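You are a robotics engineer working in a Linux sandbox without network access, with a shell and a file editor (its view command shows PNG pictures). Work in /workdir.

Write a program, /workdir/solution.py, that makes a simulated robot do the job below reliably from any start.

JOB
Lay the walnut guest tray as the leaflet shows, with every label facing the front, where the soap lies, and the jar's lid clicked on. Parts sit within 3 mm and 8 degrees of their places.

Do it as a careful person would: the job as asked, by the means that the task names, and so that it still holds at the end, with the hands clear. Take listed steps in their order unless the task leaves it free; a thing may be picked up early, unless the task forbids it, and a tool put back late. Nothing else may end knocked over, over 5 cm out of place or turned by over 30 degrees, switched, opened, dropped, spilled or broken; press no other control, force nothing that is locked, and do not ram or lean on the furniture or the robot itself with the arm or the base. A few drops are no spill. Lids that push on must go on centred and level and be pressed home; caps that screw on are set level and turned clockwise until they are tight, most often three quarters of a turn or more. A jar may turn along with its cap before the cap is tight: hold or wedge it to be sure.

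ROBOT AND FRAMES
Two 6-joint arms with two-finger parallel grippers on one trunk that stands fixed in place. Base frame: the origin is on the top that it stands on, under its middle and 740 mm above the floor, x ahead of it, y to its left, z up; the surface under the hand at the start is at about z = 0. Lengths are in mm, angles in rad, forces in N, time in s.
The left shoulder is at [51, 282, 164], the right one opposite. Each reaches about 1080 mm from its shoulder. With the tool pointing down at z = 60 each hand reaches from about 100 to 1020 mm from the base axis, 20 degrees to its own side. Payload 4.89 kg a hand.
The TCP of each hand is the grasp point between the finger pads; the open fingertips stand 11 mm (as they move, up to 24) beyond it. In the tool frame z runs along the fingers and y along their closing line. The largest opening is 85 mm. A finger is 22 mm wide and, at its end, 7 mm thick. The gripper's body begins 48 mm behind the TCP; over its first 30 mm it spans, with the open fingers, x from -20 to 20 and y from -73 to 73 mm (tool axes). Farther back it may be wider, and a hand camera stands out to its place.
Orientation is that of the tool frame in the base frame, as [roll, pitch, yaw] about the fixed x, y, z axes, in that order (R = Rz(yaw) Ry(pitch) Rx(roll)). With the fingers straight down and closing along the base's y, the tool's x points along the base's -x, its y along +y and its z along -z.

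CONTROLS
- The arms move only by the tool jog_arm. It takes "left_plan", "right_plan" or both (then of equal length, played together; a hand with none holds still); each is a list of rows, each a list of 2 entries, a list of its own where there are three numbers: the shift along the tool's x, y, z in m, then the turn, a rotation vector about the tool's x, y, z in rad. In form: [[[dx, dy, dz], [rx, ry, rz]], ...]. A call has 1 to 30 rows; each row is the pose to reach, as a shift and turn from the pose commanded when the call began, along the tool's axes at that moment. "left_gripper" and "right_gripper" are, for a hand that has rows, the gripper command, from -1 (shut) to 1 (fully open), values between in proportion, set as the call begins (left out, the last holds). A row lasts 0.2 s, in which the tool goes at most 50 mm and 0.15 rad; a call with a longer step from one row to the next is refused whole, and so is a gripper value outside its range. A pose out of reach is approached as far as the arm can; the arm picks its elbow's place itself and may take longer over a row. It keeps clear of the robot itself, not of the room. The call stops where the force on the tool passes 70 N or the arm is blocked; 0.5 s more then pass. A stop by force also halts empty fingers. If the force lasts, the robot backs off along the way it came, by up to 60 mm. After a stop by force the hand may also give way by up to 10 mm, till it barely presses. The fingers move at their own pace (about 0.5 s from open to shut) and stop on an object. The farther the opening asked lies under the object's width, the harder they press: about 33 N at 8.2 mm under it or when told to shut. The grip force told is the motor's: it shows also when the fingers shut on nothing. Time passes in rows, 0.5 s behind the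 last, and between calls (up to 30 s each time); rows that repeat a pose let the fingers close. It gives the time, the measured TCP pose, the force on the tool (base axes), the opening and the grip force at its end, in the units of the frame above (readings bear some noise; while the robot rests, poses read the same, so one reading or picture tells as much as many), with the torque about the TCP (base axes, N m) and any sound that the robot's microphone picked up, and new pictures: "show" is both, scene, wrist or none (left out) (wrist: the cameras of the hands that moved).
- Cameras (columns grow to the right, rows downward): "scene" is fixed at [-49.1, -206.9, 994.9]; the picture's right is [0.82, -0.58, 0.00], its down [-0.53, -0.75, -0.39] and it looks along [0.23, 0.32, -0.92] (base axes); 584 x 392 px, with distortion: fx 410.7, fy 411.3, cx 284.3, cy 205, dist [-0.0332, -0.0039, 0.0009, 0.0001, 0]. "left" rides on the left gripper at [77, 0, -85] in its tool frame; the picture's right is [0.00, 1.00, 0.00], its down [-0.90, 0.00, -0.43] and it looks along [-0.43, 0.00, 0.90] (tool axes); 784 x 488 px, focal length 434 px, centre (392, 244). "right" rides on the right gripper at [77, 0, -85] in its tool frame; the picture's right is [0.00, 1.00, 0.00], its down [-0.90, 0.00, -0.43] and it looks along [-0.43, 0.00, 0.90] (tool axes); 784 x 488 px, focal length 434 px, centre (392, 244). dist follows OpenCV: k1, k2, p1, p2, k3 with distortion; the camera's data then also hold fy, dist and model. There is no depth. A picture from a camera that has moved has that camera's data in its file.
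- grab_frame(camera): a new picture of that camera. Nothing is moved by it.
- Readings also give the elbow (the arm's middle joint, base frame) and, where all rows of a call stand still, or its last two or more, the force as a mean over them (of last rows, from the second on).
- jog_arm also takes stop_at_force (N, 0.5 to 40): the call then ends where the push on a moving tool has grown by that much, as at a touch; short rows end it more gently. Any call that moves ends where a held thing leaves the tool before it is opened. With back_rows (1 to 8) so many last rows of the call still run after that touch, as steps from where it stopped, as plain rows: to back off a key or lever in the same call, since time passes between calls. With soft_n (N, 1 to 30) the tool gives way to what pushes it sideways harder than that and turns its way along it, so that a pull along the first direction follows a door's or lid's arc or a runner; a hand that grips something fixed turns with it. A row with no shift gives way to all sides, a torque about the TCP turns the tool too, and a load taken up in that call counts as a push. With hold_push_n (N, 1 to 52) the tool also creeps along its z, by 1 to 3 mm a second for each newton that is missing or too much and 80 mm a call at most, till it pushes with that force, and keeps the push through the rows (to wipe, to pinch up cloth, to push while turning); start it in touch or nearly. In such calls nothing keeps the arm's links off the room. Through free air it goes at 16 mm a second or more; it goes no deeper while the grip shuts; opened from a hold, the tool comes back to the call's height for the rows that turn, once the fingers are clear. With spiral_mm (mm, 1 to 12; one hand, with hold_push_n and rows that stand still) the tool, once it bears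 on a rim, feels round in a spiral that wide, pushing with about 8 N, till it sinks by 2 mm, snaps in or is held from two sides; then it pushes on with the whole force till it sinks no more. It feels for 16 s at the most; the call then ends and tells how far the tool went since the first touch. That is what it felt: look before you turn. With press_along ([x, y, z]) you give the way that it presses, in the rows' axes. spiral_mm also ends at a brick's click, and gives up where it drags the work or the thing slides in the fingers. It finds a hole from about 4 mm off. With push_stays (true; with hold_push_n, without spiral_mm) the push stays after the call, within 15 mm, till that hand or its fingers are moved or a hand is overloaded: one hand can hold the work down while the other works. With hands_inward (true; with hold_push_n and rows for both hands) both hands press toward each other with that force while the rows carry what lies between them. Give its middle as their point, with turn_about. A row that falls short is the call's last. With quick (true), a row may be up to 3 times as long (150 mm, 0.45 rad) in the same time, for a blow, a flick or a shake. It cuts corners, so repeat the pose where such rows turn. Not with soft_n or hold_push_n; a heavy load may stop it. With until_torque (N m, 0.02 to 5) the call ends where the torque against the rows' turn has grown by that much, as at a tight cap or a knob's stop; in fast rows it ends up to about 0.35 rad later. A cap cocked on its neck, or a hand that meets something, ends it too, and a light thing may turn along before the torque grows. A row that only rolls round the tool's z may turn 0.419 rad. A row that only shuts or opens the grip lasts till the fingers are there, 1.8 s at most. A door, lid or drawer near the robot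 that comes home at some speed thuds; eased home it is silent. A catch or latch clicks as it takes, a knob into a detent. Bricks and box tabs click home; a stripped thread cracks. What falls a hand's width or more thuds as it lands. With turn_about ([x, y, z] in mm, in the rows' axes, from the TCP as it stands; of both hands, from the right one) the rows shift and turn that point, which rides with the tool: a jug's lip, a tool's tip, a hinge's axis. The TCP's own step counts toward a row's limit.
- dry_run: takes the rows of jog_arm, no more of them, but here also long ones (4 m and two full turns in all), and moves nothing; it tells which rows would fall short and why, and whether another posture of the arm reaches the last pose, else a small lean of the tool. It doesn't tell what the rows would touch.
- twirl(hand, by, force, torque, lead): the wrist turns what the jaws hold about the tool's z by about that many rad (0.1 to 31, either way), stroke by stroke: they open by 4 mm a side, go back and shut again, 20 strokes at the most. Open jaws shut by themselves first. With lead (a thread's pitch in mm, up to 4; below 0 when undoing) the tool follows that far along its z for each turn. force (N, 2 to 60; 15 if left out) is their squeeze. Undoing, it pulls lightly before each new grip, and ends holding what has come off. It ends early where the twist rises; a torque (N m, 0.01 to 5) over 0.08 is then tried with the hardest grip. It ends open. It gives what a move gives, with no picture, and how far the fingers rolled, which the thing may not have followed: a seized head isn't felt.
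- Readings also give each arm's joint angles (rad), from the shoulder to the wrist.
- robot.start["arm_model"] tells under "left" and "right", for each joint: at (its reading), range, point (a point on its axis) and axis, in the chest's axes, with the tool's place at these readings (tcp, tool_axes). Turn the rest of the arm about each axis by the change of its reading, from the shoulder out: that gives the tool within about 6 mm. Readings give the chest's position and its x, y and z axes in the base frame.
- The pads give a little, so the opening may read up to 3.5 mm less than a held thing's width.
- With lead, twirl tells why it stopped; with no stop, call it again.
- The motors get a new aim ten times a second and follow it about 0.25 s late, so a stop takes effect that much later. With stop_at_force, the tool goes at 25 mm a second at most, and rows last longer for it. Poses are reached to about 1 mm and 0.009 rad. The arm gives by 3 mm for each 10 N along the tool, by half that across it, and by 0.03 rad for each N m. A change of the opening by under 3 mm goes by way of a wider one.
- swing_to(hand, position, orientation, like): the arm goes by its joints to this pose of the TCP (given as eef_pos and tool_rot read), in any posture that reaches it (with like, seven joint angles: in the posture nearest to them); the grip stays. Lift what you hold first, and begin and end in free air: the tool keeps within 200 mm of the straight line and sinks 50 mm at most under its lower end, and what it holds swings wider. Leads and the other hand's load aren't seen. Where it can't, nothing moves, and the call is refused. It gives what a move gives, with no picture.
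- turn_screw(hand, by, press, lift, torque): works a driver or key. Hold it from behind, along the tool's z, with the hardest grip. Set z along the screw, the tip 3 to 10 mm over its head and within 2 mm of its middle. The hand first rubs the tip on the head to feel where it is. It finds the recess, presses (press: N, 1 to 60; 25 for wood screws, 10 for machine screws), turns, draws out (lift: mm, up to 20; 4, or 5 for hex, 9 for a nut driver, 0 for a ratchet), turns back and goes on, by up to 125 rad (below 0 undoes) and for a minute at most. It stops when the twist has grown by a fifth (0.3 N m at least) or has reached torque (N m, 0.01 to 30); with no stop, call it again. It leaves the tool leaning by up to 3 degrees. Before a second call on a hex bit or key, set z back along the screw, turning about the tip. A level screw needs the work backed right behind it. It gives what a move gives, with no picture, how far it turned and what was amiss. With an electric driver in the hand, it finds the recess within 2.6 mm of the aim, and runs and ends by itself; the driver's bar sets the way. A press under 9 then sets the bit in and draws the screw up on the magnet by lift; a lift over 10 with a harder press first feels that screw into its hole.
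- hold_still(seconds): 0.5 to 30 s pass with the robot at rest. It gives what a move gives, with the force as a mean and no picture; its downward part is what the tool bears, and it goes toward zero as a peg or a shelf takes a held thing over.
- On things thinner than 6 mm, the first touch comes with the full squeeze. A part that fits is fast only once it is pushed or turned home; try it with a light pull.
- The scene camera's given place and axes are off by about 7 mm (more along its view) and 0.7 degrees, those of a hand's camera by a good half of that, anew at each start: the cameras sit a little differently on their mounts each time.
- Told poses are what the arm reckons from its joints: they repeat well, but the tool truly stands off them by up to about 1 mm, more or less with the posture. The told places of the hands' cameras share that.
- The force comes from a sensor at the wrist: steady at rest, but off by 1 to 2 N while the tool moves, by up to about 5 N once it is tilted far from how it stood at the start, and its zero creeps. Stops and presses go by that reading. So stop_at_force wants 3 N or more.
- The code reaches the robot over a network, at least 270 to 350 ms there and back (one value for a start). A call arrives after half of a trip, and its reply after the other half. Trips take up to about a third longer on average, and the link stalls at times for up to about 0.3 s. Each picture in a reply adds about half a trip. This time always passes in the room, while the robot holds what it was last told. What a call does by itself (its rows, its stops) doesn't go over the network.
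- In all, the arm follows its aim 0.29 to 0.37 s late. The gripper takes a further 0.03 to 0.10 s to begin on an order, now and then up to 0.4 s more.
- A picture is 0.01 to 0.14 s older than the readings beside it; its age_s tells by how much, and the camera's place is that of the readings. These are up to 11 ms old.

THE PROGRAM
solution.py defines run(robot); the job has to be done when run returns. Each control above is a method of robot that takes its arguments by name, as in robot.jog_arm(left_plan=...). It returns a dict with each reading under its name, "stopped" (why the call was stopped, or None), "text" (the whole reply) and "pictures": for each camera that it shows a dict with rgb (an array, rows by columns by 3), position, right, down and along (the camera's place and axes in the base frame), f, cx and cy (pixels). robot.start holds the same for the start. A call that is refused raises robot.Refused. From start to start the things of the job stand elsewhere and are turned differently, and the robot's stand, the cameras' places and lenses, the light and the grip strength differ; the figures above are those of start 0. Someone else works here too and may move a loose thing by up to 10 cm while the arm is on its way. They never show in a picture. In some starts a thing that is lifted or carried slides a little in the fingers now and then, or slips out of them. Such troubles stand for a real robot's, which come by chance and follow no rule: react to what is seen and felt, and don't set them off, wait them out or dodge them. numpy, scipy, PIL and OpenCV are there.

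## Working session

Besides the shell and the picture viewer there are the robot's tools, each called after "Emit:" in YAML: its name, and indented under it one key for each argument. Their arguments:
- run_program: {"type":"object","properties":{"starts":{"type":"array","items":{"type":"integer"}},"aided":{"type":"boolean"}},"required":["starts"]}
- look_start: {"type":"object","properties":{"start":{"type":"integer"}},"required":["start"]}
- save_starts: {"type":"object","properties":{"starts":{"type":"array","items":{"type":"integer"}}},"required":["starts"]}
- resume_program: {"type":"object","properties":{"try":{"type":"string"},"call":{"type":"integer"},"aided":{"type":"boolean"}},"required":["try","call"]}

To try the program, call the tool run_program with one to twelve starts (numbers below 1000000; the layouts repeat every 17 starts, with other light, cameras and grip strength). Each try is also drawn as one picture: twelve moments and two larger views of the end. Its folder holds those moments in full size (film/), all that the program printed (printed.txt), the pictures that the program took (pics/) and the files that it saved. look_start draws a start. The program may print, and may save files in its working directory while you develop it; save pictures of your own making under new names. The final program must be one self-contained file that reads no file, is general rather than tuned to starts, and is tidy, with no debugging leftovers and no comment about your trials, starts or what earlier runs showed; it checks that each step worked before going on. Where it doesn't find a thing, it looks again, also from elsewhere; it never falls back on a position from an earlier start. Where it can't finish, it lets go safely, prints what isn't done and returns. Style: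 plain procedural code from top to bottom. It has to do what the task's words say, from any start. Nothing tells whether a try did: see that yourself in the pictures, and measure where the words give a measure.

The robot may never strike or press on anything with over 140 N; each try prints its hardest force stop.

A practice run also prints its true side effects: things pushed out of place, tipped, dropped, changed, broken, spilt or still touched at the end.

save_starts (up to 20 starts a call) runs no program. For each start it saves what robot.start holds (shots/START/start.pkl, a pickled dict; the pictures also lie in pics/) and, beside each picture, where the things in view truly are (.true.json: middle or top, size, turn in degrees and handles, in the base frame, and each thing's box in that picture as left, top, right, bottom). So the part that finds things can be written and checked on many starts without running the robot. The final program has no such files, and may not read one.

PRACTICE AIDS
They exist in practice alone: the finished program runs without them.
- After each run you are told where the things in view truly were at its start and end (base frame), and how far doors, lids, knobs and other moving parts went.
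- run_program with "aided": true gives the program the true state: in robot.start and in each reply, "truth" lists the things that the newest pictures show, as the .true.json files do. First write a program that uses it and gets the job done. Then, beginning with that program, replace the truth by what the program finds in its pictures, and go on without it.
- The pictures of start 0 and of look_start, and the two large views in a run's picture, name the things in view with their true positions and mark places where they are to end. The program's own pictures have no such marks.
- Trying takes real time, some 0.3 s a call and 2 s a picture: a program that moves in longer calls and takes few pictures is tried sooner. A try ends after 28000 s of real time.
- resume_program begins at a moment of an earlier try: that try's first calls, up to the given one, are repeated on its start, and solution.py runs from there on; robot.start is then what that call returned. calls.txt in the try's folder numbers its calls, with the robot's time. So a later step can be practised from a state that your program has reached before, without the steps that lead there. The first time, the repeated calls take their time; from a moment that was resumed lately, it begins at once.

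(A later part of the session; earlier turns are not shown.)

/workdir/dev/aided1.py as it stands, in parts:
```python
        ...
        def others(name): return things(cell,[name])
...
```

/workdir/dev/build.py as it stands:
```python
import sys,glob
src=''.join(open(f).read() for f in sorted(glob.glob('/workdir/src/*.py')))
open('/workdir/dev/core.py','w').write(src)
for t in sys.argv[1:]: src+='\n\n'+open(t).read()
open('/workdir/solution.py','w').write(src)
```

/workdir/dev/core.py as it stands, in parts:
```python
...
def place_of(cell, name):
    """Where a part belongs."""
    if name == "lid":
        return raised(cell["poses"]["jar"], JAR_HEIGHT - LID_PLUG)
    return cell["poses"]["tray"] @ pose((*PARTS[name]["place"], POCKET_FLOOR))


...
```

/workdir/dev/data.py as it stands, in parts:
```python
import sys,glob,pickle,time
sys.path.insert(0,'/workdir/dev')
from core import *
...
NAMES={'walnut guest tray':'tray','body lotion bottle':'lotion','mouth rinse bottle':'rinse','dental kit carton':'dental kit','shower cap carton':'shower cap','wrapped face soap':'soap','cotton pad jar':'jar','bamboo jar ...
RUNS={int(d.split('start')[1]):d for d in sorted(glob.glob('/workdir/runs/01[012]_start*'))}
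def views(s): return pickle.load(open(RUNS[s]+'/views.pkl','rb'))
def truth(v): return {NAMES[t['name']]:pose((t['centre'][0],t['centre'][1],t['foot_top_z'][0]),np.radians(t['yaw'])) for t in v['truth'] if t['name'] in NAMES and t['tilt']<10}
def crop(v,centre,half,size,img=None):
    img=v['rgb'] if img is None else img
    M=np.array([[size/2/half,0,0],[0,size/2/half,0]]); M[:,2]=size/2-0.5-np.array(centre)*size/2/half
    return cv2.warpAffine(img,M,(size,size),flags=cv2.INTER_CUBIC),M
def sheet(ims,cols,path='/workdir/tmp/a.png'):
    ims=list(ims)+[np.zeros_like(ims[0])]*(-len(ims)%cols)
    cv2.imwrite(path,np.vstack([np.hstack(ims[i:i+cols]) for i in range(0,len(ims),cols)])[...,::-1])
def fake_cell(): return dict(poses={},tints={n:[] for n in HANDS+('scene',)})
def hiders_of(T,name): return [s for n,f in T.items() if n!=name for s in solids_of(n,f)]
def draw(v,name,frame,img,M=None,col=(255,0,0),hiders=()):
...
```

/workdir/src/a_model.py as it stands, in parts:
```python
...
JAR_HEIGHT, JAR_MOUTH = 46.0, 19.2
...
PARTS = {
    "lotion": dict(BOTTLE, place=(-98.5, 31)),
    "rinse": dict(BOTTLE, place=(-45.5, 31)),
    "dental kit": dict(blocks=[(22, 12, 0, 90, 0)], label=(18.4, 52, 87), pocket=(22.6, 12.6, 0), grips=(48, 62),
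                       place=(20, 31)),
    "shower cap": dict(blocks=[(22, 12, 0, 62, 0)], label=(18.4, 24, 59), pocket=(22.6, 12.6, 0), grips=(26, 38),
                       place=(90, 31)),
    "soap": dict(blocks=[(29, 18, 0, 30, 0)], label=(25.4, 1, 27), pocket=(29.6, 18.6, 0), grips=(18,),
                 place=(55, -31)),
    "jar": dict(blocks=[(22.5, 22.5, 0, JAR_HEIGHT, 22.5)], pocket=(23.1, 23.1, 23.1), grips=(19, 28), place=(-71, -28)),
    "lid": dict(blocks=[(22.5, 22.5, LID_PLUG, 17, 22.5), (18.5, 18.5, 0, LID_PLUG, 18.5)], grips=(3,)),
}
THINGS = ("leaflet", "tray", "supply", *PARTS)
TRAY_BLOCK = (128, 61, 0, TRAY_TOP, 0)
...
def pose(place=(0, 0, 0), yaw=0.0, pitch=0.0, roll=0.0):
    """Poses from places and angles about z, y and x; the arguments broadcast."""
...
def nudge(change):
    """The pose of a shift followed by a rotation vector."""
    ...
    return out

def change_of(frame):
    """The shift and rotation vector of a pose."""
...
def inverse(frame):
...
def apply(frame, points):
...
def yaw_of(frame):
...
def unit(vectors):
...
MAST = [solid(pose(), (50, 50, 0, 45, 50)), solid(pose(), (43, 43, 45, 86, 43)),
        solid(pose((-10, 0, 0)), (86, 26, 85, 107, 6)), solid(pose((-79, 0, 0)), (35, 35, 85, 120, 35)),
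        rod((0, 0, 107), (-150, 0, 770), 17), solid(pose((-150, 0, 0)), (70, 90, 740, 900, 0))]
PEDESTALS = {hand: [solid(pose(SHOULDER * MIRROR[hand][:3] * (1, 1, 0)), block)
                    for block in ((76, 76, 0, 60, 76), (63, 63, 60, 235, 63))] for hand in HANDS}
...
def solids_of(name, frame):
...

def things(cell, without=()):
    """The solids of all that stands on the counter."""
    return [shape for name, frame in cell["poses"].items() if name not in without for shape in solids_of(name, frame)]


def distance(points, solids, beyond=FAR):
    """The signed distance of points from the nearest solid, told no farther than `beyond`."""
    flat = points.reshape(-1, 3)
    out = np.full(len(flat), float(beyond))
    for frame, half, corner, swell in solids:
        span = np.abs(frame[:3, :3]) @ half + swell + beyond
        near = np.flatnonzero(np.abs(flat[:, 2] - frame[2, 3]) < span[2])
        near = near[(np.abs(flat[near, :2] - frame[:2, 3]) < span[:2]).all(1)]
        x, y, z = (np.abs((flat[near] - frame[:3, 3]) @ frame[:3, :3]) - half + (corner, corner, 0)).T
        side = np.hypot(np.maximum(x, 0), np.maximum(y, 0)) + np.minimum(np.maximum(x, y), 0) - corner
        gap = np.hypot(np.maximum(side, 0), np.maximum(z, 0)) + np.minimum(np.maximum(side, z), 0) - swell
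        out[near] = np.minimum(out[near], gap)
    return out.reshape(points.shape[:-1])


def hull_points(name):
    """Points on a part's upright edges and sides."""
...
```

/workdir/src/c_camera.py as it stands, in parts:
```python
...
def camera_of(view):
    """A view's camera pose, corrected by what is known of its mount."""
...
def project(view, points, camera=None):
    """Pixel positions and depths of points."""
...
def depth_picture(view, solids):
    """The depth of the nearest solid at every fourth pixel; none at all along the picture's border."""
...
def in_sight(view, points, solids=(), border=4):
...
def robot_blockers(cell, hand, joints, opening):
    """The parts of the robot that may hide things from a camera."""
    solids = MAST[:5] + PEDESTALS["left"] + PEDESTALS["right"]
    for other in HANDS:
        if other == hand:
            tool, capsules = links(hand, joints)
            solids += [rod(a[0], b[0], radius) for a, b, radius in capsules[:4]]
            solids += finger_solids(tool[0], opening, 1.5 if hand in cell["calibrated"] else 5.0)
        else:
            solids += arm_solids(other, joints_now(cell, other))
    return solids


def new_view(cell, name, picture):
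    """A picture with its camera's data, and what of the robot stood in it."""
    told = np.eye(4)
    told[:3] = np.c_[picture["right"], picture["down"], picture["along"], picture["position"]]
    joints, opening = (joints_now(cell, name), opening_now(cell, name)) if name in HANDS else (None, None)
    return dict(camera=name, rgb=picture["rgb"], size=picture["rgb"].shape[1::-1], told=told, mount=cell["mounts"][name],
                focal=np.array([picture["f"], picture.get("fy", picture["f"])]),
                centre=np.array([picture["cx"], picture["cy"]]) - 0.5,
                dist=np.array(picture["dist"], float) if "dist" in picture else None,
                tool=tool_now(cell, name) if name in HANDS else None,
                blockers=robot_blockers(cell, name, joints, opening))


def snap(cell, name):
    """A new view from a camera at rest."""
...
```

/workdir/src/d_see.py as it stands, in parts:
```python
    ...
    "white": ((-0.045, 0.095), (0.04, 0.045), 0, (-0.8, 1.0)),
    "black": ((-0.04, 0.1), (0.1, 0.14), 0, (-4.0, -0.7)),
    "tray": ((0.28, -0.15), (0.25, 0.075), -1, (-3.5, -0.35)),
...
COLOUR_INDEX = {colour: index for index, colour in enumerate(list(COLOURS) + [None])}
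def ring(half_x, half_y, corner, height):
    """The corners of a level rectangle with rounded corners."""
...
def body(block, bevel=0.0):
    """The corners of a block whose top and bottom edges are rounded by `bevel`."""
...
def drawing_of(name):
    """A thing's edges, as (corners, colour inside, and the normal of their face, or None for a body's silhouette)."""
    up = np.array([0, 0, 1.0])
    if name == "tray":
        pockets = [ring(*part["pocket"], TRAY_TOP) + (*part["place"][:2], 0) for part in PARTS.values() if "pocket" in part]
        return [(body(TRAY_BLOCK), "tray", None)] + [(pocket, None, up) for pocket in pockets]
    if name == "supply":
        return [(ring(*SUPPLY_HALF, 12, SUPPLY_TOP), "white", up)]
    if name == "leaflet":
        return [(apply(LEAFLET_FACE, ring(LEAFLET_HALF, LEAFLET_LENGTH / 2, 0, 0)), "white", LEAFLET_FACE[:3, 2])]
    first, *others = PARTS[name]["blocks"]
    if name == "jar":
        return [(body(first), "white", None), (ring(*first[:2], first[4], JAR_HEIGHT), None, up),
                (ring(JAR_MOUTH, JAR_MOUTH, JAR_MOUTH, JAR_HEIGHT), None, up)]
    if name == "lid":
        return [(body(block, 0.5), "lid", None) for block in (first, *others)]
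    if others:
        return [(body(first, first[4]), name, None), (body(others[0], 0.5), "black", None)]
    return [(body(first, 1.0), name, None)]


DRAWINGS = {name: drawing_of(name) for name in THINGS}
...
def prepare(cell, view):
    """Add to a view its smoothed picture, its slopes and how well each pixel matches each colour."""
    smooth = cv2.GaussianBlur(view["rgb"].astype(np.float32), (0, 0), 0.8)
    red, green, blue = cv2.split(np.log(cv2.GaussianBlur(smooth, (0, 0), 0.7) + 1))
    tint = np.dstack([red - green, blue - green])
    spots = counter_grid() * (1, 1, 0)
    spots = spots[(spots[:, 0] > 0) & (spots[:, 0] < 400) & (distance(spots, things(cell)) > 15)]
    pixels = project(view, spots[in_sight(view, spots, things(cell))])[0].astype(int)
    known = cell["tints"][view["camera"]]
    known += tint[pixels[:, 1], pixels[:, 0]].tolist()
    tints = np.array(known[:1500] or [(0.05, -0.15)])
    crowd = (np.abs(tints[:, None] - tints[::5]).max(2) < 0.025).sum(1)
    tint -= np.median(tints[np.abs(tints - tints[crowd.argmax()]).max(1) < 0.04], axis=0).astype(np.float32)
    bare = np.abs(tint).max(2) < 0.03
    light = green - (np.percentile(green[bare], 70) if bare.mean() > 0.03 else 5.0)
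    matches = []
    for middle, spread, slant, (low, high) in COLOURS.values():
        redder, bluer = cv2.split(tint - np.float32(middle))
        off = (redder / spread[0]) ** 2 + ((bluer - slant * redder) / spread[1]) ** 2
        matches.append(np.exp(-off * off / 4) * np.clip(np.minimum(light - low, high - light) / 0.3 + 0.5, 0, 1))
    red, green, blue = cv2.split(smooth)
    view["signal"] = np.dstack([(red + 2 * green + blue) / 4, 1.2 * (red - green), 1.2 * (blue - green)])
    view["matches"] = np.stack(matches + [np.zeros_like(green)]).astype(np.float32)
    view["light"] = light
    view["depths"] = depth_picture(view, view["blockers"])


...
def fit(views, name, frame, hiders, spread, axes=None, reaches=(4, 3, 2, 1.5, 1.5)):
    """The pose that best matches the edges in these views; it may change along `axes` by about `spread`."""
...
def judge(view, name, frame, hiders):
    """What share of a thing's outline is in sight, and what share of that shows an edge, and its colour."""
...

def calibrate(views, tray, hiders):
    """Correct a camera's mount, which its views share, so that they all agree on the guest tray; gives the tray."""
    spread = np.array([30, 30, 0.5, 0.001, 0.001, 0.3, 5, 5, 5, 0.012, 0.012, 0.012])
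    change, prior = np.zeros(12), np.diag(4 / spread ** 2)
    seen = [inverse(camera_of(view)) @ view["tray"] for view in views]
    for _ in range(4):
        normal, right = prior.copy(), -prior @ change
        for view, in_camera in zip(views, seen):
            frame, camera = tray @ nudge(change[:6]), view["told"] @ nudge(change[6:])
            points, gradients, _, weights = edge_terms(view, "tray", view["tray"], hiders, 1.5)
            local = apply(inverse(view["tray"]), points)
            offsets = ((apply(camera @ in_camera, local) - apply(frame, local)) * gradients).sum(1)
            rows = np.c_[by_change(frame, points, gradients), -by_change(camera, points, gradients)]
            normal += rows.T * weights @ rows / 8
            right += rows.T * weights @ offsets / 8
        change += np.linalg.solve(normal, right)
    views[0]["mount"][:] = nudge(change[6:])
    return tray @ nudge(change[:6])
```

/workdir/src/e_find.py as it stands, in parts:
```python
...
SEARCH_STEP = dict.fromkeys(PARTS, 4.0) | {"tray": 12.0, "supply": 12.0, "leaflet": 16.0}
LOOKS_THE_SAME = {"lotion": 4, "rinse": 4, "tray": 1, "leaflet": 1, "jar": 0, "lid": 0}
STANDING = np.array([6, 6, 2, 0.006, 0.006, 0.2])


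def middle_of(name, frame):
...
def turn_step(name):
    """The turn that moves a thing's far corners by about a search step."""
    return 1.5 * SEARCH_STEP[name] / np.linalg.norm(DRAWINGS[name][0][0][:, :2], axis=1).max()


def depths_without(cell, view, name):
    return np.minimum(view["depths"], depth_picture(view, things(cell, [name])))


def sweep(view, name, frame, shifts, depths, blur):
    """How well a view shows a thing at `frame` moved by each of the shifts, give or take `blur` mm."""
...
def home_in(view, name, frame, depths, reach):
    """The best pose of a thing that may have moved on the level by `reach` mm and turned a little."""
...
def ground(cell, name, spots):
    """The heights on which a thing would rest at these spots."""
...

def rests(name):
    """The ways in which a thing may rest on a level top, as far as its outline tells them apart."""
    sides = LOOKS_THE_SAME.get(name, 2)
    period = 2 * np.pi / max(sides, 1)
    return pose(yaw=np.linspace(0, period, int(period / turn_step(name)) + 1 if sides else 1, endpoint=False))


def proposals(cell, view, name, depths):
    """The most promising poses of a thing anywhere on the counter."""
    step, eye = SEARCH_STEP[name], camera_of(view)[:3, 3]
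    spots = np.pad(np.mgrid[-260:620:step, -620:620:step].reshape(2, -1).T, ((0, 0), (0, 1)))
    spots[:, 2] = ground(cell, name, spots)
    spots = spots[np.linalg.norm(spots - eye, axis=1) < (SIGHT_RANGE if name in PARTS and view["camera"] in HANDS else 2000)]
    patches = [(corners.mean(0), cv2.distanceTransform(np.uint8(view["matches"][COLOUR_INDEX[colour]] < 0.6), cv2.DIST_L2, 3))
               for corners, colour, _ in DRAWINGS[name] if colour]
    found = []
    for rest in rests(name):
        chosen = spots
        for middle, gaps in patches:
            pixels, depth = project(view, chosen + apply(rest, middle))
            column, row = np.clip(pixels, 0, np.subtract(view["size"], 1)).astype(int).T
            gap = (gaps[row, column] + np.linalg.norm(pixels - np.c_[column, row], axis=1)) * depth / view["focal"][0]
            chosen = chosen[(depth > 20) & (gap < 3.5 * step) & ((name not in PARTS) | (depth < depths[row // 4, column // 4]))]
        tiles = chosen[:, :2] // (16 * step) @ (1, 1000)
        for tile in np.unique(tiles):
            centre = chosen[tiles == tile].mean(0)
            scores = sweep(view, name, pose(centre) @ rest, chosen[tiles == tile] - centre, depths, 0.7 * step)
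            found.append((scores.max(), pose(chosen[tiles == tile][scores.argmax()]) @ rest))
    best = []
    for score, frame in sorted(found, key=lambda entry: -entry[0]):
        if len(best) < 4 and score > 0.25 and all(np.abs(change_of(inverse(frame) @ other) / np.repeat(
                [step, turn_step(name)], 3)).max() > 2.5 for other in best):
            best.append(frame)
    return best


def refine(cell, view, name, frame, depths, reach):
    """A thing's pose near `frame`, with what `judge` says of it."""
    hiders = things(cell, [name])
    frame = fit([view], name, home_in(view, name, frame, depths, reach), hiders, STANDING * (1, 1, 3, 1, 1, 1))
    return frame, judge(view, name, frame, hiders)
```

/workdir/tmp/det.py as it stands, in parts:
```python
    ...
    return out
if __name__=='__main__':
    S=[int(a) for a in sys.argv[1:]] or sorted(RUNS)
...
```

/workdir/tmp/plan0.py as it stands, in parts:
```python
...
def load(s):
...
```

```bash
cd /workdir && python - <<'E'
p='src/a_model.py'; s=open(p).read()
s=s.replace('''THINGS = ("leaflet", "tray", "supply", *PARTS)''','''THINGS = ("leaflet", "tray", "supply", "rinse", "dental kit", "shower cap", "soap", "lid", "lotion", "jar")''')
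s=s.replace("grips=(18,),","grips=(7, 18),").replace("grips=(19, 28)","grips=(8, 19, 28)")
a=s.index('def things('); b=s.index('def distance(')
s=s[:a]+'''def things(cell, without=()):
    """The solids of all that stands on the counter, swollen where a pose is in doubt."""
    return [(*shape[:3], shape[3] + max(cell["doubts"][name] - 2, 0))
            for name, frame in cell["poses"].items() if name not in without for shape in solids_of(name, frame)]


'''+s[b:]
open(p,'w').write(s)

p='src/d_see.py'; s=open(p).read()
s=s.replace('''    "black": (''','''    "pale": ((-0.01, 0.02), (0.11, 0.17), 0, (-1.7, 1.0)),
    "black": (''')
s=s.replace('''    view["light"] = light
    view["depths"] = depth_picture(view, view["blockers"])
''','''    view["light"] = light
''')
s=s.replace('''                (ring(JAR_MOUTH, JAR_MOUTH, JAR_MOUTH, JAR_HEIGHT), None, up)]''','''                (ring(JAR_MOUTH, JAR_MOUTH, JAR_MOUTH, JAR_HEIGHT), None, up), (ring(*first[:2], first[4], 0), None, -up)]''')
a=s.index('def calibrate(')
s=s[:a].rstrip()+'\n'
open(p,'w').write(s)

p='src/e_find.py'; s=open(p).read()
s=s.replace('''STANDING = np.array([6, 6, 2, 0.006, 0.006, 0.2])
''','''FEATURES_NEEDED = dict.fromkeys(THINGS, (0.8, 0.25)) | {
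    "leaflet": (0.92, 0.7), "tray": (0.85, 0.4), "supply": (0.75, 0.45), "lotion": (0.75, 0.3), "jar": (0.65, 0.5)}
''')
s=s.replace('''def depths_without(cell, view, name):
    return np.minimum(view["depths"], depth_picture(view, things(cell, [name])))


''','')
a=s.index('def rests('); b=s.index('def proposals(')
s=s[:a]+'''def lying_ways(name):
    """The ways in which a part may lie after a fall, as (turn, how many headings look the same)."""
    if name == "lid":
        return [(pose(roll=np.pi), 0)]
    if name == "jar":
        return [(pose(pitch=np.pi / 2), 1), (pose(roll=np.pi), 0)]
    if name in LOOKS_THE_SAME:
        return [(pose(pitch=np.pi / 2), 1)]
    return [(pose(pitch=np.pi / 2), 2), (pose(roll=np.pi / 2), 2)]


def grounded(name, turn):
    """A turned part with its middle over the origin and its lowest point on the ground."""
    corners = apply(turn, hull_points(name))
    return pose(-np.r_[middle_of(name, turn)[:2], corners[:, 2].min()]) @ turn


def rests(cell, name):
    """The ways in which a thing may rest on a level top, as far as its outline tells them apart."""
    ways = [(np.eye(4), LOOKS_THE_SAME.get(name, 2))]
    if name in cell["fallen"]:
        ways += [(grounded(name, turn), sides) for turn, sides in lying_ways(name)]
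    for turn, sides in ways:
        period = 2 * np.pi / max(sides, 1)
        for yaw in np.linspace(0, period, int(period / turn_step(name)) + 1 if sides else 1, endpoint=False):
            yield pose(yaw=yaw) @ turn


'''+s[b:]
s=s.replace("for rest in rests(name):","for rest in rests(cell, name):")
s=s.replace('''    return 1.5 * SEARCH_STEP[name] / np.linalg.norm(DRAWINGS[name][0][0][:, :2], axis=1).max()''','''    return 0.25 if name in PARTS else 1.5 * SEARCH_STEP[name] / np.linalg.norm(DRAWINGS[name][0][0][:, :2], axis=1).max()''')
a=s.index('def refine(')
s=s[:a]+'''def doubt_from(cell, view, name, frame):
    """How far off (mm) this view may place a thing."""
    return cell["errors"][view["camera"]] * np.linalg.norm(camera_of(view)[:3, 3] - middle_of(name, frame))


def flattened(name, before, after):
    """The second pose with the height and the lean of the first."""
    start, end = middle_of(name, before), middle_of(name, after)
    return pose((*end[:2], start[2]), yaw_of(after @ inverse(before))) @ pose(-start) @ before


def refine(cell, view, name, frame, depths, reach):
    """A thing's pose near `frame`, and what the view shows of it there."""
    hiders, doubt, fallen = things(cell, [name]), doubt_from(cell, view, name, frame), name in cell["fallen"]
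    start = home_in(view, name, frame, depths, reach)
    lean = 0.15 if fallen else doubt / 1000
    fitted = fit([view], name, start, hiders, (6, 6, 6 if fallen else doubt / 2, lean, lean, 0.2))
    seen, edges, colour = judge(view, name, fitted, hiders)
    least_edges, least_colour = FEATURES_NEEDED[name]
    return dict(frame=flattened(name, start, fitted), fitted=fitted, seen=seen, merit=edges + 0.3 * (colour + seen),
                shown=seen > 0.4 and edges > least_edges and colour > least_colour,
                missing=edges < least_edges - 0.25 or colour < least_colour / 3)


def find(cell, view, name, depths):
    """The best sighting of a thing anywhere in the view, or None."""
    frames = proposals(cell, view, name, depths)
    if name in cell["fallen"] and ("jar" if name == "lid" else "tray") in cell["poses"]:
        frames.append(place_of(cell, name))
    taken = things(cell, [name, "tray", "supply"]) + MAST + PEDESTALS["left"] + PEDESTALS["right"]
    sightings = [refine(cell, view, name, frame, depths, 1.2 * SEARCH_STEP[name]) for frame in frames]
    sightings = [sighting for sighting in sightings if sighting["shown"] and (
        name not in PARTS or distance(middle_of(name, sighting["frame"]), taken) > -2)]
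    return max(sightings, key=lambda sighting: sighting["merit"] + 0.08 * sighting["frame"][2, 2], default=None)


def gap_between(name, first, second):
    """How far the corners of a thing lie apart in two poses."""
    corners = DRAWINGS[name][0][0]
    return np.linalg.norm(apply(first, corners) - apply(second, corners), axis=1).max()


def set_pose(cell, name, frame, doubt):
    """Note a thing's pose; the parts laid in the guest tray go with it."""
    if name == "tray":
        for part in cell["placed"]:
            cell["poses"][part] = frame @ inverse(cell["poses"]["tray"]) @ cell["poses"][part]
    cell["poses"][name], cell["doubts"][name] = frame, doubt


def lose(cell, name, frame):
    """Note that a thing is no longer where it was last known to be."""
    cell["poses"].pop(name, None)
    cell["examined"].discard(name)
    cell["placed"].discard(name)
    cell["last seen"][name] = frame
    if name in PARTS:
        cell["fallen"][name] = frame


def follow(cell, view, name, robot_depths):
    """Bring what is known of one thing up to date with a view."""
    known = cell["poses"].get(name)
    expected = 1.0 if known is None else judge(view, name, known, things(cell, [name]))[0]
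    if expected < 0.4:
        return
    depths = np.minimum(robot_depths, depth_picture(view, things(cell, [name])))
    if known is not None:
        doubt, near = cell["doubts"][name], doubt_from(cell, view, name, known)
        sighting = refine(cell, view, name, known, depths, doubt + near + 3)
        if sighting["shown"]:
            view["shown"][name] = sighting
            fresh = near / sighting["seen"]
            if fresh < 1.3 * doubt or gap_between(name, known, sighting["frame"]) > 1.5 * (doubt + fresh):
                set_pose(cell, name, sighting["frame"], fresh)
        if not sighting["missing"] or expected < 0.6 or near > max(doubt, 9) or name == "leaflet":
            return
    sighting = find(cell, view, name, depths)
    if sighting is not None:
        view["shown"][name] = sighting
        cell["examined"].discard(name)
        set_pose(cell, name, sighting["frame"], doubt_from(cell, view, name, sighting["frame"]) / sighting["seen"])
    elif known is not None and name in PARTS:
        lose(cell, name, known)


def follow_held(cell, view, hand):
    """Measure how the part that a hand holds has slid and turned between the pads."""
    (name, in_hand), tool = cell["held"][hand], view["tool"]
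    shifts = np.mgrid[-18:18.1:1.2, 0:1, -6:26:1.2].reshape(3, -1).T
    scores = sweep(view, name, tool @ in_hand, shifts @ tool[:3, :3].T, depth_picture(view, view["blockers"]), 0.7)
    shift = shifts[np.argmax(scores - 0.002 * np.linalg.norm(shifts, axis=1))]
    frame = fit([view], name, tool @ pose(shift) @ in_hand, [], (2, 0.4, 2, 0.004, 0.03, 0.004), tool)
    seen, edges, colour = judge(view, name, frame, [])
    if edges > 0.55 and colour > 0.15:
        cell["held"][hand] = name, inverse(tool) @ frame
        view["shown"][name] = dict(frame=frame)
    view["blockers"] += [(*shape[:3], 1.5) for shape in solids_of(name, tool @ cell["held"][hand][1])]


def study(cell, view):
    """Bring what is known of all the things up to date with a view."""
    prepare(cell, view)
    for hand, held in cell["held"].items():
        if held and hand == view["camera"]:
            follow_held(cell, view, hand)
    robot_depths = depth_picture(view, view["blockers"])
    for name in THINGS:
        if name not in cell["placed"] and name not in [held[0] for held in cell["held"].values() if held]:
            follow(cell, view, name, robot_depths)
    return view


def look(cell, camera):
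    return study(cell, snap(cell, camera))


def twins(name):
    """The turns that leave a labelled part's outline as it is."""
    if name in LOOKS_THE_SAME:
        return pose(yaw=np.arange(4) * np.pi / 2)
    middle = pose(middle_of(name, np.eye(4)))
    return middle @ pose(yaw=np.array([0, np.pi, 0, np.pi]), pitch=np.array([0, 0, np.pi, np.pi])) @ inverse(middle)


def label_in_sight(cell, view, name, frame):
    """The points of a part's label that the view shows, and how good a look at the label that is."""
    half, bottom, top = PARTS[name]["label"]
    x, z = np.mgrid[2 - half:half - 2:7j, bottom + 2:top - 2:7j].reshape(2, -1)
    points = apply(frame, np.c_[x, np.full(len(x), -PARTS[name]["blocks"][0][1] - 0.5), z])
    facing = unit(camera_of(view)[:3, 3] - points.mean(0)) @ -frame[:3, 1]
    points = points[in_sight(view, points, things(cell, [name]))]
    return points, np.clip(facing / 0.2 - 1, 0, 1) * min(len(points) / 25, 1)


def label_evidence(cell, view, name, frame):
    """From 1, where the view shows the label at this pose, to -1, where it shows a bare side."""
    points, worth = label_in_sight(cell, view, name, frame)
    if worth == 0:
        return 0.0
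    column, row = project(view, points)[0].round().astype(int).T
    if name == "lotion":
        return worth * float(np.clip((-1.05 - np.median(view["light"][row, column])) / 0.25, -1, 1))
    matches = view["matches"][:, row, column].mean(1)
    return worth * (matches[COLOUR_INDEX["pale"]] - matches[COLOUR_INDEX[name]])
'''
open(p,'w').write(s)
p='src/c_camera.py'; s=open(p).read()
s=s.replace('''1.5 if hand in cell["calibrated"] else 5.0)''','''1.5 if cell["errors"][hand] < 0.01 else 5.0)''')
s=s.replace('''                blockers=robot_blockers(cell, name, joints, opening))''','''                blockers=robot_blockers(cell, name, joints, opening), shown={})''')
open(p,'w').write(s)
p='dev/data.py'; s=open(p).read()
s=s.replace("def fake_cell(): return dict(poses={},","def fake_cell(): return dict(poses={},doubts={n:1 for n in THINGS},fallen={},placed=set(),examined=set(),held=dict(left=None,right=None),errors=dict(left=.004,right=.004,scene=.025),**{'last seen':{}},")
open(p,'w').write(s)
E
python dev/build.py
cat > tmp/trk.py <<'E'
import sys; sys.path.insert(0,'/workdir/dev')
from data import *
from multiprocessing import Pool
cv2.setNumThreads(1)
def err(name,f,t):
    d=change_of(inverse(t)@f); n=LOOKS_THE_SAME.get(name,2); p=2*np.pi/max(n,1)
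    return np.hypot(*d[:2]), (0 if n==0 else abs((yaw_of(inverse(t)@f)+p/2)%p-p/2)*57.3)
def job(s):
    V=views(s); cell=fake_cell(); out=[]; rnd=np.random.default_rng(s)
    for i,v in enumerate(V):
        if v['cal'] is None or v['tag']=='start': continue
        v['mount']=v['cal']; v['shown']={}; T=dict(v['T']); held=v['held'][v['camera']]; cell['held']=dict(v['held'])
        true=T.pop(held[0],None) if held else None
        cell['poses']=T; prepare(cell,v); v['blockers']=list(v['blockers'])
        if held:
            follow_held(cell,v,v['camera']); n=held[0]; f=v['tool']@cell['held'][v['camera']][1]
            t=[t for t in v['truth'] if NAMES.get(t['name'])==n]
            if t:
                top=max(b[3] for b in PARTS[n]['blocks'])
                out.append(dict(kind='held',s=s,i=i,n=n,tag=v['tag'].split()[0],ok=n in v['shown'],e=apply(f,[(0,0,top/2)])[0]-t[0]['centre'],j=judge({**v,'blockers':v['blockers'][:-len(PARTS[n]['blocks'])]},n,f,[]),d=change_of(inverse(held[1])@cell['held'][v['camera']][1]),tilt=t[0]['tilt']))
        rd=depth_picture(v,v['blockers'])
        for n in truth(v):
            if n not in T: continue
            hd=things(cell,[n]); ex=judge(v,n,T[n],hd)[0]; rng=np.linalg.norm(camera_of(v)[:3,3]-T[n][:3,3])
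            if 'label' in PARTS.get(n,{}) and rng<450:
                fs=T[n]@twins(n); out.append(dict(kind='label',s=s,i=i,n=n,ev=[label_evidence(cell,v,n,f) for f in fs],w=[label_in_sight(cell,v,n,f)[1] for f in fs]))
            if ex<.4: continue
            f0=T[n]@pose((*rnd.uniform(-2,2,2),0),rnd.uniform(-1,1)*(.06 if n in PARTS else .01))
            r=refine(cell,v,n,f0,np.minimum(rd,depth_picture(v,hd)),6)
            out.append(dict(kind='track',s=s,i=i,n=n,tag=v['tag'],ex=ex,rng=rng,shown=r['shown'],missing=r['missing'],j=judge(v,n,r['fitted'],hd),e=err(n,r['frame'],T[n]),intray=n in PARTS and abs(T[n][2,3]-6)<1.5 or n=='lid' and T[n][2,3]>30))
        for k in('signal','matches','light'): v.pop(k)
    return out
if __name__=='__main__':
    S=[int(a) for a in sys.argv[1:]] or sorted(RUNS)
    with Pool(2) as p: out=sum(p.map(job,S,1),[])
    pickle.dump(out,open('/workdir/tmp/trk.pkl','wb'))
E
cat > tmp/trk2.py <<'E'
import sys; sys.path.insert(0,'/workdir/dev')
from data import *
O=pickle.load(open('/workdir/tmp/trk.pkl','rb'))
for n in THINGS:
    R=[o for o in O if o['kind']=='track' and o['n']==n and o['rng']<500 and not o['intray']]; S=[o for o in R if o['shown']]
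    if S: print(n,len(R),'shown',len(S),'missing',[(o['s'],o['i'],round(o['ex'],1)) for o in R if o['missing'] and o['ex']>.6][:6],'err',*np.percentile([o['e'] for o in S],[50,90,100],axis=0).T)
for n in PARTS:
    R=[o for o in O if o['kind']=='held' and o['n']==n and o['tag'] in('over','rim','in')]
    e=np.array([o['e'] for o in R]); print('held',n,len(R),sum(o['ok'] for o in R),'mean',e.mean(0),'xy',np.percentile(np.hypot(e[:,0],e[:,1]),[50,90,100]),'z',np.percentile(abs(e[:,2]),[50,90,100]),'j',np.percentile([o['j'] for o in R],5,axis=0))
for n in list(PARTS)[:5]:
    R=[o for o in O if o['kind']=='label' and o['n']==n]
    for k in range(4):
        ev=[o['ev'][k]/o['w'][k] for o in R if o['w'][k]>.3]
        if ev and (k<2 or k==2): print('label',n,k,len(ev),np.percentile(ev,[0,5,50,95,100]))
E
export OMP_NUM_THREADS=1 OPENBLAS_NUM_THREADS=1; time python tmp/trk.py; python tmp/trk2.py
```

```text
leaflet 6 shown 4 missing [] err [0.94 3.04 3.88] [0.2  0.33 0.38]
tray 307 shown 270 missing [] err [0.78 1.53 2.67] [0.22 0.44 1.19]
supply 177 shown 164 missing [] err [0.89 2.65 5.18] [0.23 0.68 1.39]
rinse 108 shown 103 missing [] err [1.11 2.22 5.93] [0.99 3.63 7.25]
dental kit 98 shown 96 missing [] err [0.9  1.75 4.07] [0.36 0.88 4.12]
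shower cap 144 shown 139 missing [] err [0.88 1.68 7.22] [ 0.3   0.66 14.23]
soap 149 shown 144 missing [] err [0.92 1.86 4.82] [0.26 0.57 1.06]
lid 291 shown 258 missing [(10, 66, np.float64(0.9))] err [0.88 1.98 5.23] [0. 0. 0.]
lotion 61 shown 56 missing [] err [0.9 2.5 3.7] [ 0.56  3.97 12.02]
jar 172 shown 155 missing [] err [0.87 1.77 4.96] [0. 0. 0.]
held lotion 51 44 mean [-0.18  0.19  0.18] xy [0.73 4.34 8.44] z [ 0.68  4.66 17.26] j [0.38 0.32 0.32]
held rinse 48 47 mean [ 0.33 -1.19 -0.82] xy [1.51 6.47 9.38] z [ 1.15  6.88 19.56] j [0.36 0.59 0.34]
held dental kit 45 45 mean [ 0.14 -0.06  0.39] xy [ 1.05  3.21 12.67] z [ 0.83  8.4  12.1 ] j [0.5  0.67 0.72]
held shower cap 36 31 mean [-0.23 -0.11 -0.9 ] xy [ 1.53 11.77 19.56] z [ 2.96 12.71 18.06] j [0.19 0.04 0.06]
held soap 60 59 mean [ 0.75 -0.4  -1.92] xy [ 1.04 12.85 20.04] z [ 0.79 12.71 19.95] j [0.6  0.78 0.46]
held jar 42 40 mean [-0.05  0.47 -1.35] xy [0.82 6.96 8.3 ] z [0.7  6.36 8.2 ] j [0.57 0.6  0.34]
held lid 27 27 mean [-2.25  0.23 -1.72] xy [ 1.18  9.62 16.84] z [ 0.95  9.23 15.62] j [0.57 0.77 0.45]
label lotion 0 54 [-0.48 -0.17  1.    1.    1.  ]
label lotion 1 77 [-1. -1. -1.  1.  1.]
label lotion 2 52 [-1. -1. -1. -1. -1.]
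label rinse 0 66 [-0.25  0.63  0.82  0.98  0.99]
label rinse 1 64 [-1.   -1.   -0.95 -0.46 -0.32]
label rinse 2 23 [-1.   -1.   -0.98 -0.55 -0.43]
label dental kit 0 33 [0.43 0.59 0.93 1.   1.  ]
label dental kit 1 31 [-1.   -1.   -1.   -0.94 -0.93]
label dental kit 2 54 [-1.   -1.   -0.84 -0.42  0.  ]
label shower cap 0 39 [0.53 0.68 0.83 0.96 0.99]
label shower cap 1 71 [-1.   -1.   -0.99 -0.92 -0.71]
label shower cap 2 53 [-1.   -0.54  0.01  0.58  0.67]
label soap 0 35 [0.74 0.83 0.98 0.99 1.  ]
label soap 1 50 [-1.   -1.   -0.87 -0.07  0.03]
label soap 2 38 [0.71 0.71 0.98 0.99 0.99]
real	2m4.042s
user	3m55.003s
sys	0m8.568s
```

```bash
cd /workdir && cat > tmp/h2.py <<'E'
import sys; sys.path.insert(0,'/workdir/dev')
from data import *
O=pickle.load(open('/workdir/tmp/trk.pkl','rb'))
R=[o for o in O if o['kind']=='held' and o['tag'] in('over','rim') and (np.linalg.norm(o['e'])>4 or not o['ok'])]
print(len(R),len([o for o in O if o['kind']=='held' and o['tag'] in('over','rim')]))
R=R[::max(1,len(R)//12)][:12]; ims=[]; cs=None
for o in R:
    if cs!=o['s']: V=views(o['s']); cs=o['s']
    v=V[o['i']]; v['mount']=v['cal']; n,ih=v['held'][v['camera']]; f=v['tool']@ih@nudge(o['d'])
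    im,M=crop(v,(392,290),200,400); draw(v,n,f,im,M); draw(v,n,pose(-o['e'])@f,im,M,(0,255,0)); cv2.putText(im,f"{o['s']} {o['i']} {o['tag']}",(5,20),0,.6,(255,255,0)); ims.append(im)
    print(o['s'],o['i'],n,o['e'],o['d'][:3],np.array(o['j']))
sheet(ims,4)
E
python tmp/h2.py
```

```text
32 206
2 43 shower cap [-0.2  -3.43 -2.5 ] [ 2.05 -0.33 -2.6 ] [0.53 0.8  1.  ]
3 32 shower cap [1.01 0.3  4.82] [ 0. -0.  0.] [0.58 0.04 0.07]
4 18 lotion [-0.43  0.06 -0.51] [0. 0. 0.] [0.44 0.3  0.59]
4 47 shower cap [ -0.76   5.66 -12.97] [ -5.14   0.62 -11.87] [0.56 0.69 0.95]
5 26 rinse [  0.23  -3.78 -13.85] [  5.3   -0.12 -16.45] [0.49 0.82 0.85]
5 42 shower cap [  0.27   5.35 -18.06] [ -6.26  -1.27 -21.06] [0.51 0.92 0.98]
6 25 rinse [ 2.57 -2.85  6.35] [ 2.42 -0.08  1.85] [0.52 0.85 0.78]
7 61 jar [ 1.45  1.53 -3.9 ] [ 1.6   1.08 -3.6 ] [0.62 0.75 0.31]
9 19 lotion [-3.37  0.47 -5.38] [-3.48 -0.12 -4.99] [0.44 0.76 0.81]
10 25 rinse [-0.19 -5.55 -5.95] [  4.61  -0.46 -21.65] [0.53 0.75 0.86]
10 50 soap [ 1.19 -4.1  -1.22] [-3.55  1.11 -1.14] [0.64 0.99 0.97]
10 65 jar [-3.24  2.31 -2.57] [-4.64 -1.13 -2.67] [0.61 0.72 0.51]
```

View /workdir/tmp/a.png

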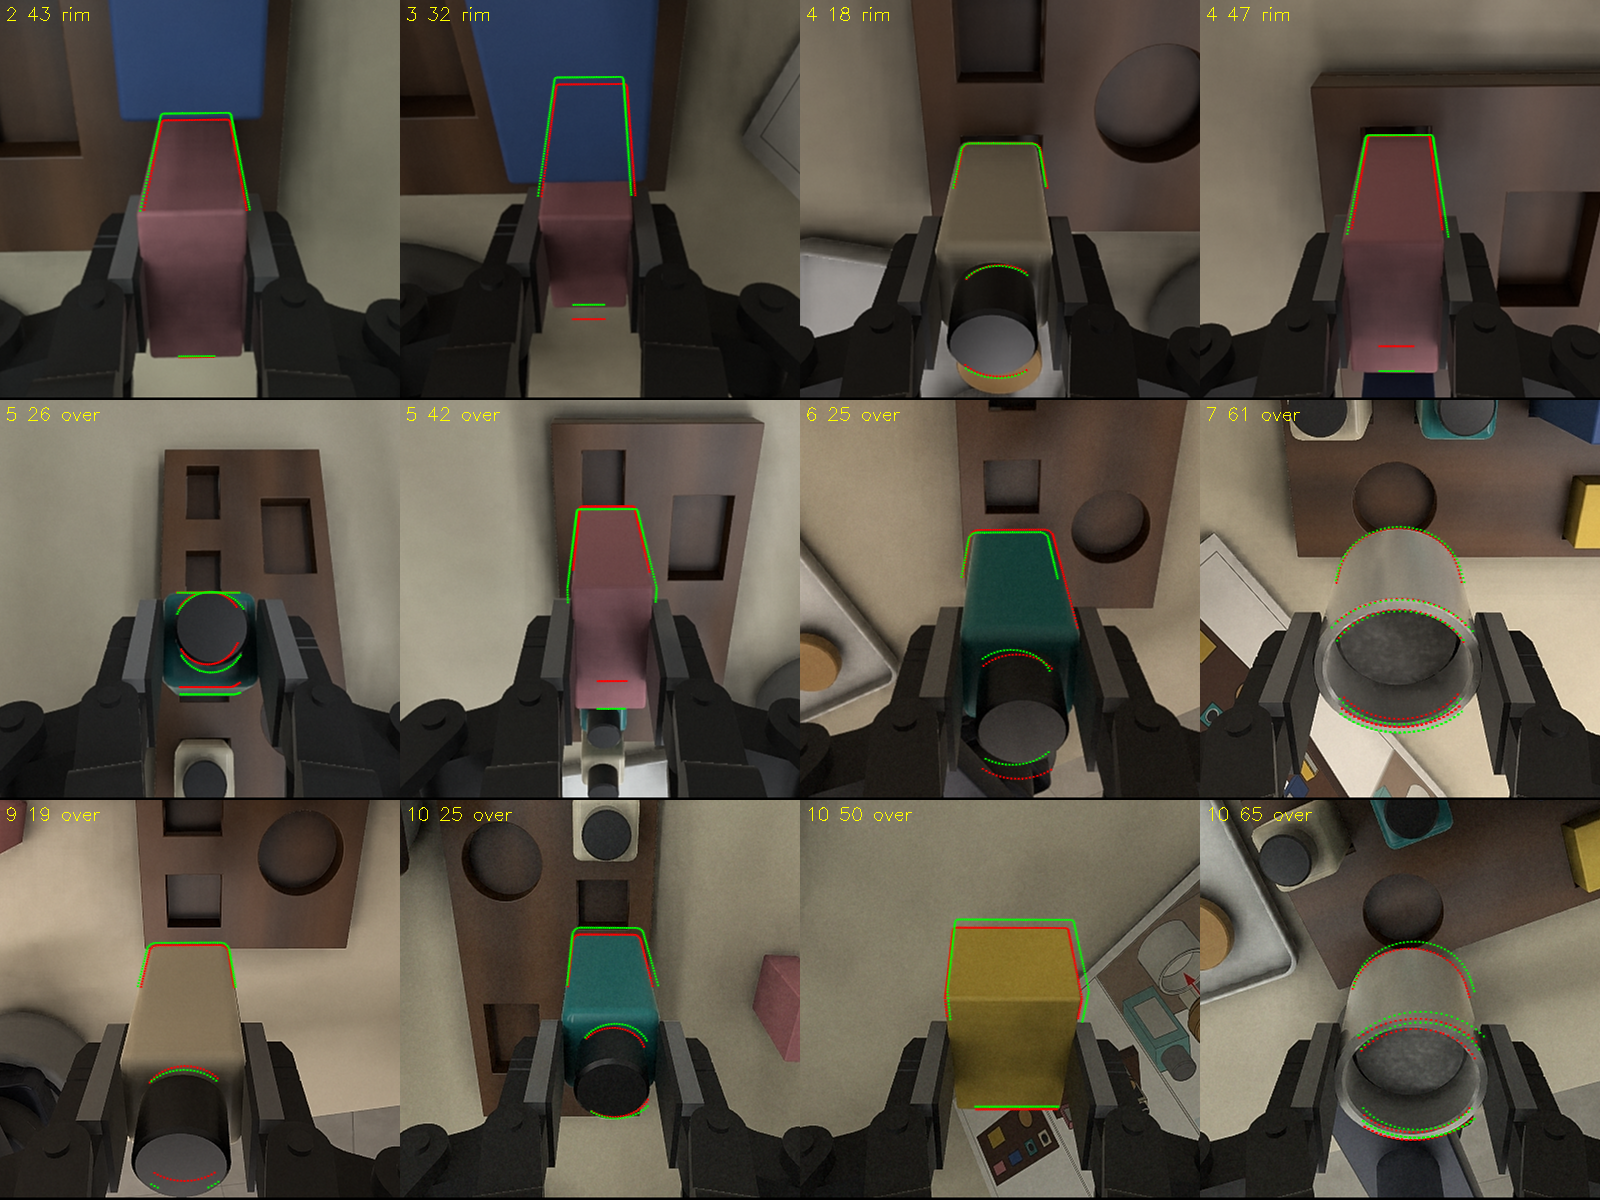

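```bash
cd /workdir && python - <<'E'
p='src/d_see.py'; s=open(p).read()
s=s.replace('''    if name == "lid":
        return [(body(block, 0.5), "lid", None) for block in (first, *others)]
    if others:
        return [(body(first, first[4]), name, None), (body(others[0], 0.5), "black", None)]
    return [(body(first, 1.0), name, None)]
''','''    half_x, half_y, _, top, corner = others[0] if name in ("lotion", "rinse") else first
    crease = (ring(half_x - 0.3, half_y - 0.3, max(corner - 0.3, 0.7), top - 0.2), None, up)
    if name == "lid":
        return [(body(block, 0.5), "lid", None) for block in (first, *others)] + [crease]
    if others:
        return [(body(first, first[4]), name, None), (body(others[0], 0.5), "black", None), crease]
    return [(body(first, 1.0), name, None), crease]
''')
open(p,'w').write(s)
p='src/e_find.py'; s=open(p).read()
a=s.index('def follow_held('); b=s.index('def study(')
s=s[:a]+'''def follow_held(cell, view, hand):
    """Measure how the part that a hand holds has slid and turned between the pads."""
    (name, in_hand), tool = cell["held"][hand], view["tool"]
    between_fingers, hiders = dict(view, blockers=[]), things(cell, ["tray", "supply", "leaflet"])
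    down = unit(-tool[2, :3] * (1, 0, 1))
    sunk, aside = np.mgrid[-3:24:1.0, -7:7.1:1.0].reshape(2, -1, 1)
    shifts = sunk * down + aside * np.cross(down, (0, 1, 0))
    scores = sweep(between_fingers, name, tool @ in_hand, shifts @ tool[:3, :3].T, depth_picture(between_fingers, hiders), 0.5)
    shift = shifts[np.argmax(scores - (0.002 * np.abs(sunk) + 0.004 * np.abs(aside))[:, 0])]
    frame = fit([between_fingers], name, tool @ pose(shift) @ in_hand, hiders, (2, 0.5, 2, 0.005, 0.03, 0.005), tool,
                (6, 5, 4, 3, 2, 2))
    _, edges, colour = judge(between_fingers, name, frame, hiders)
    if edges > 0.5 and colour > 0.15:
        cell["held"][hand] = name, inverse(tool) @ frame
        view["shown"][name] = dict(frame=frame, j=(_, edges, colour))
    view["blockers"] += [(*shape[:3], 1.5) for shape in solids_of(name, tool @ cell["held"][hand][1])]


'''+s[b:]
open(p,'w').write(s)
p='tmp/trk.py'; s=open(p).read()
s=s.replace("j=judge({**v,'blockers':v['blockers'][:-len(PARTS[n]['blocks'])]},n,f,[])","j=judge({**v,'blockers':[]},n,f,things(cell,['tray','supply']))")
s=s.replace("if v['cal'] is None or","if v['cal'] is None or (s,v['camera']) in((6,'left'),(10,'right'),(15,'left')) or")
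open(p,'w').write(s)
E
python dev/build.py; export OMP_NUM_THREADS=1 OPENBLAS_NUM_THREADS=1; python tmp/trk.py; python tmp/trk2.py | grep -v label; python tmp/h2.py
```

```text
leaflet 5 shown 3 missing [] err [0.8  1.02 1.07] [0.23 0.35 0.38]
tray 271 shown 240 missing [] err [0.75 1.33 2.03] [0.21 0.42 0.64]
supply 151 shown 144 missing [] err [0.87 2.17 4.64] [0.21 0.47 1.32]
rinse 96 shown 84 missing [] err [1.11 2.32 5.88] [1.25 4.15 7.4 ]
dental kit 79 shown 78 missing [] err [0.79 1.29 3.19] [0.32 0.67 0.88]
shower cap 113 shown 112 missing [] err [0.86 1.46 2.22] [0.25 0.5  0.77]
soap 136 shown 134 missing [] err [0.88 1.74 3.43] [0.22 0.54 0.71]
lid 252 shown 228 missing [] err [0.8  1.65 3.53] [0. 0. 0.]
lotion 52 shown 49 missing [] err [0.78 1.74 3.21] [ 0.68  4.28 12.28]
jar 152 shown 137 missing [] err [0.84 1.59 3.55] [0. 0. 0.]
held lotion 45 42 mean [ 0.14 -0.03  0.01] xy [0.8  1.61 2.96] z [0.35 0.75 1.23] j [0.92 0.39 0.38]
held rinse 39 39 mean [ 0.15 -0.18 -0.49] xy [0.87 1.83 6.24] z [0.4  1.61 6.72] j [0.86 0.79 0.44]
held dental kit 39 39 mean [ 0.19 -0.51 -0.21] xy [0.82 2.45 3.33] z [0.45 1.67 3.48] j [0.84 0.79 0.73]
held shower cap 33 33 mean [-0.06 -0.14 -0.58] xy [1.15 3.91 5.43] z [0.76 2.05 4.  ] j [0.71 0.65 0.59]
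held soap 54 54 mean [-0.06 -0.08  0.44] xy [0.83 1.37 2.09] z [0.57 1.16 1.61] j [0.71 0.8  0.56]
held jar 36 34 mean [ 0.39  0.2  -1.14] xy [0.79 6.5  6.93] z [0.59 5.24 6.34] j [1.   0.5  0.36]
held lid 21 21 mean [ 0.1  -0.02 -0.35] xy [0.63 0.88 1.46] z [0.56 1.29 1.49] j [0.94 0.84 0.31]
8 178
4 17 lotion [-0.62  1.14 -0.2 ] [0. 0. 0.] [1.   0.2  0.49]
4 18 lotion [-0.43  0.06 -0.51] [0. 0. 0.] [1.   0.29 0.45]
5 26 rinse [-0.09 -0.64 -4.42] [ 1.06 -0.82 -7.01] [1.   0.86 0.64]
5 27 rinse [-1.13 -3.71 -5.8 ] [  4.79  -0.7  -13.04] [1.  0.8 0.8]
5 61 jar [ 0.34 -0.17  0.  ] [-0.  0.  0.] [1.   0.34 0.45]
6 71 jar [ 1.82  2.85 -4.3 ] [-0.28  3.02 -6.98] [1.   0.61 0.49]
6 72 jar [ 3.77  5.82 -5.92] [ -0.1    7.32 -17.61] [1.   0.63 0.54]
14 43 shower cap [-1.33  4.17 -4.  ] [ -6.71  -1.15 -14.95] [1.   0.79 0.91]
```

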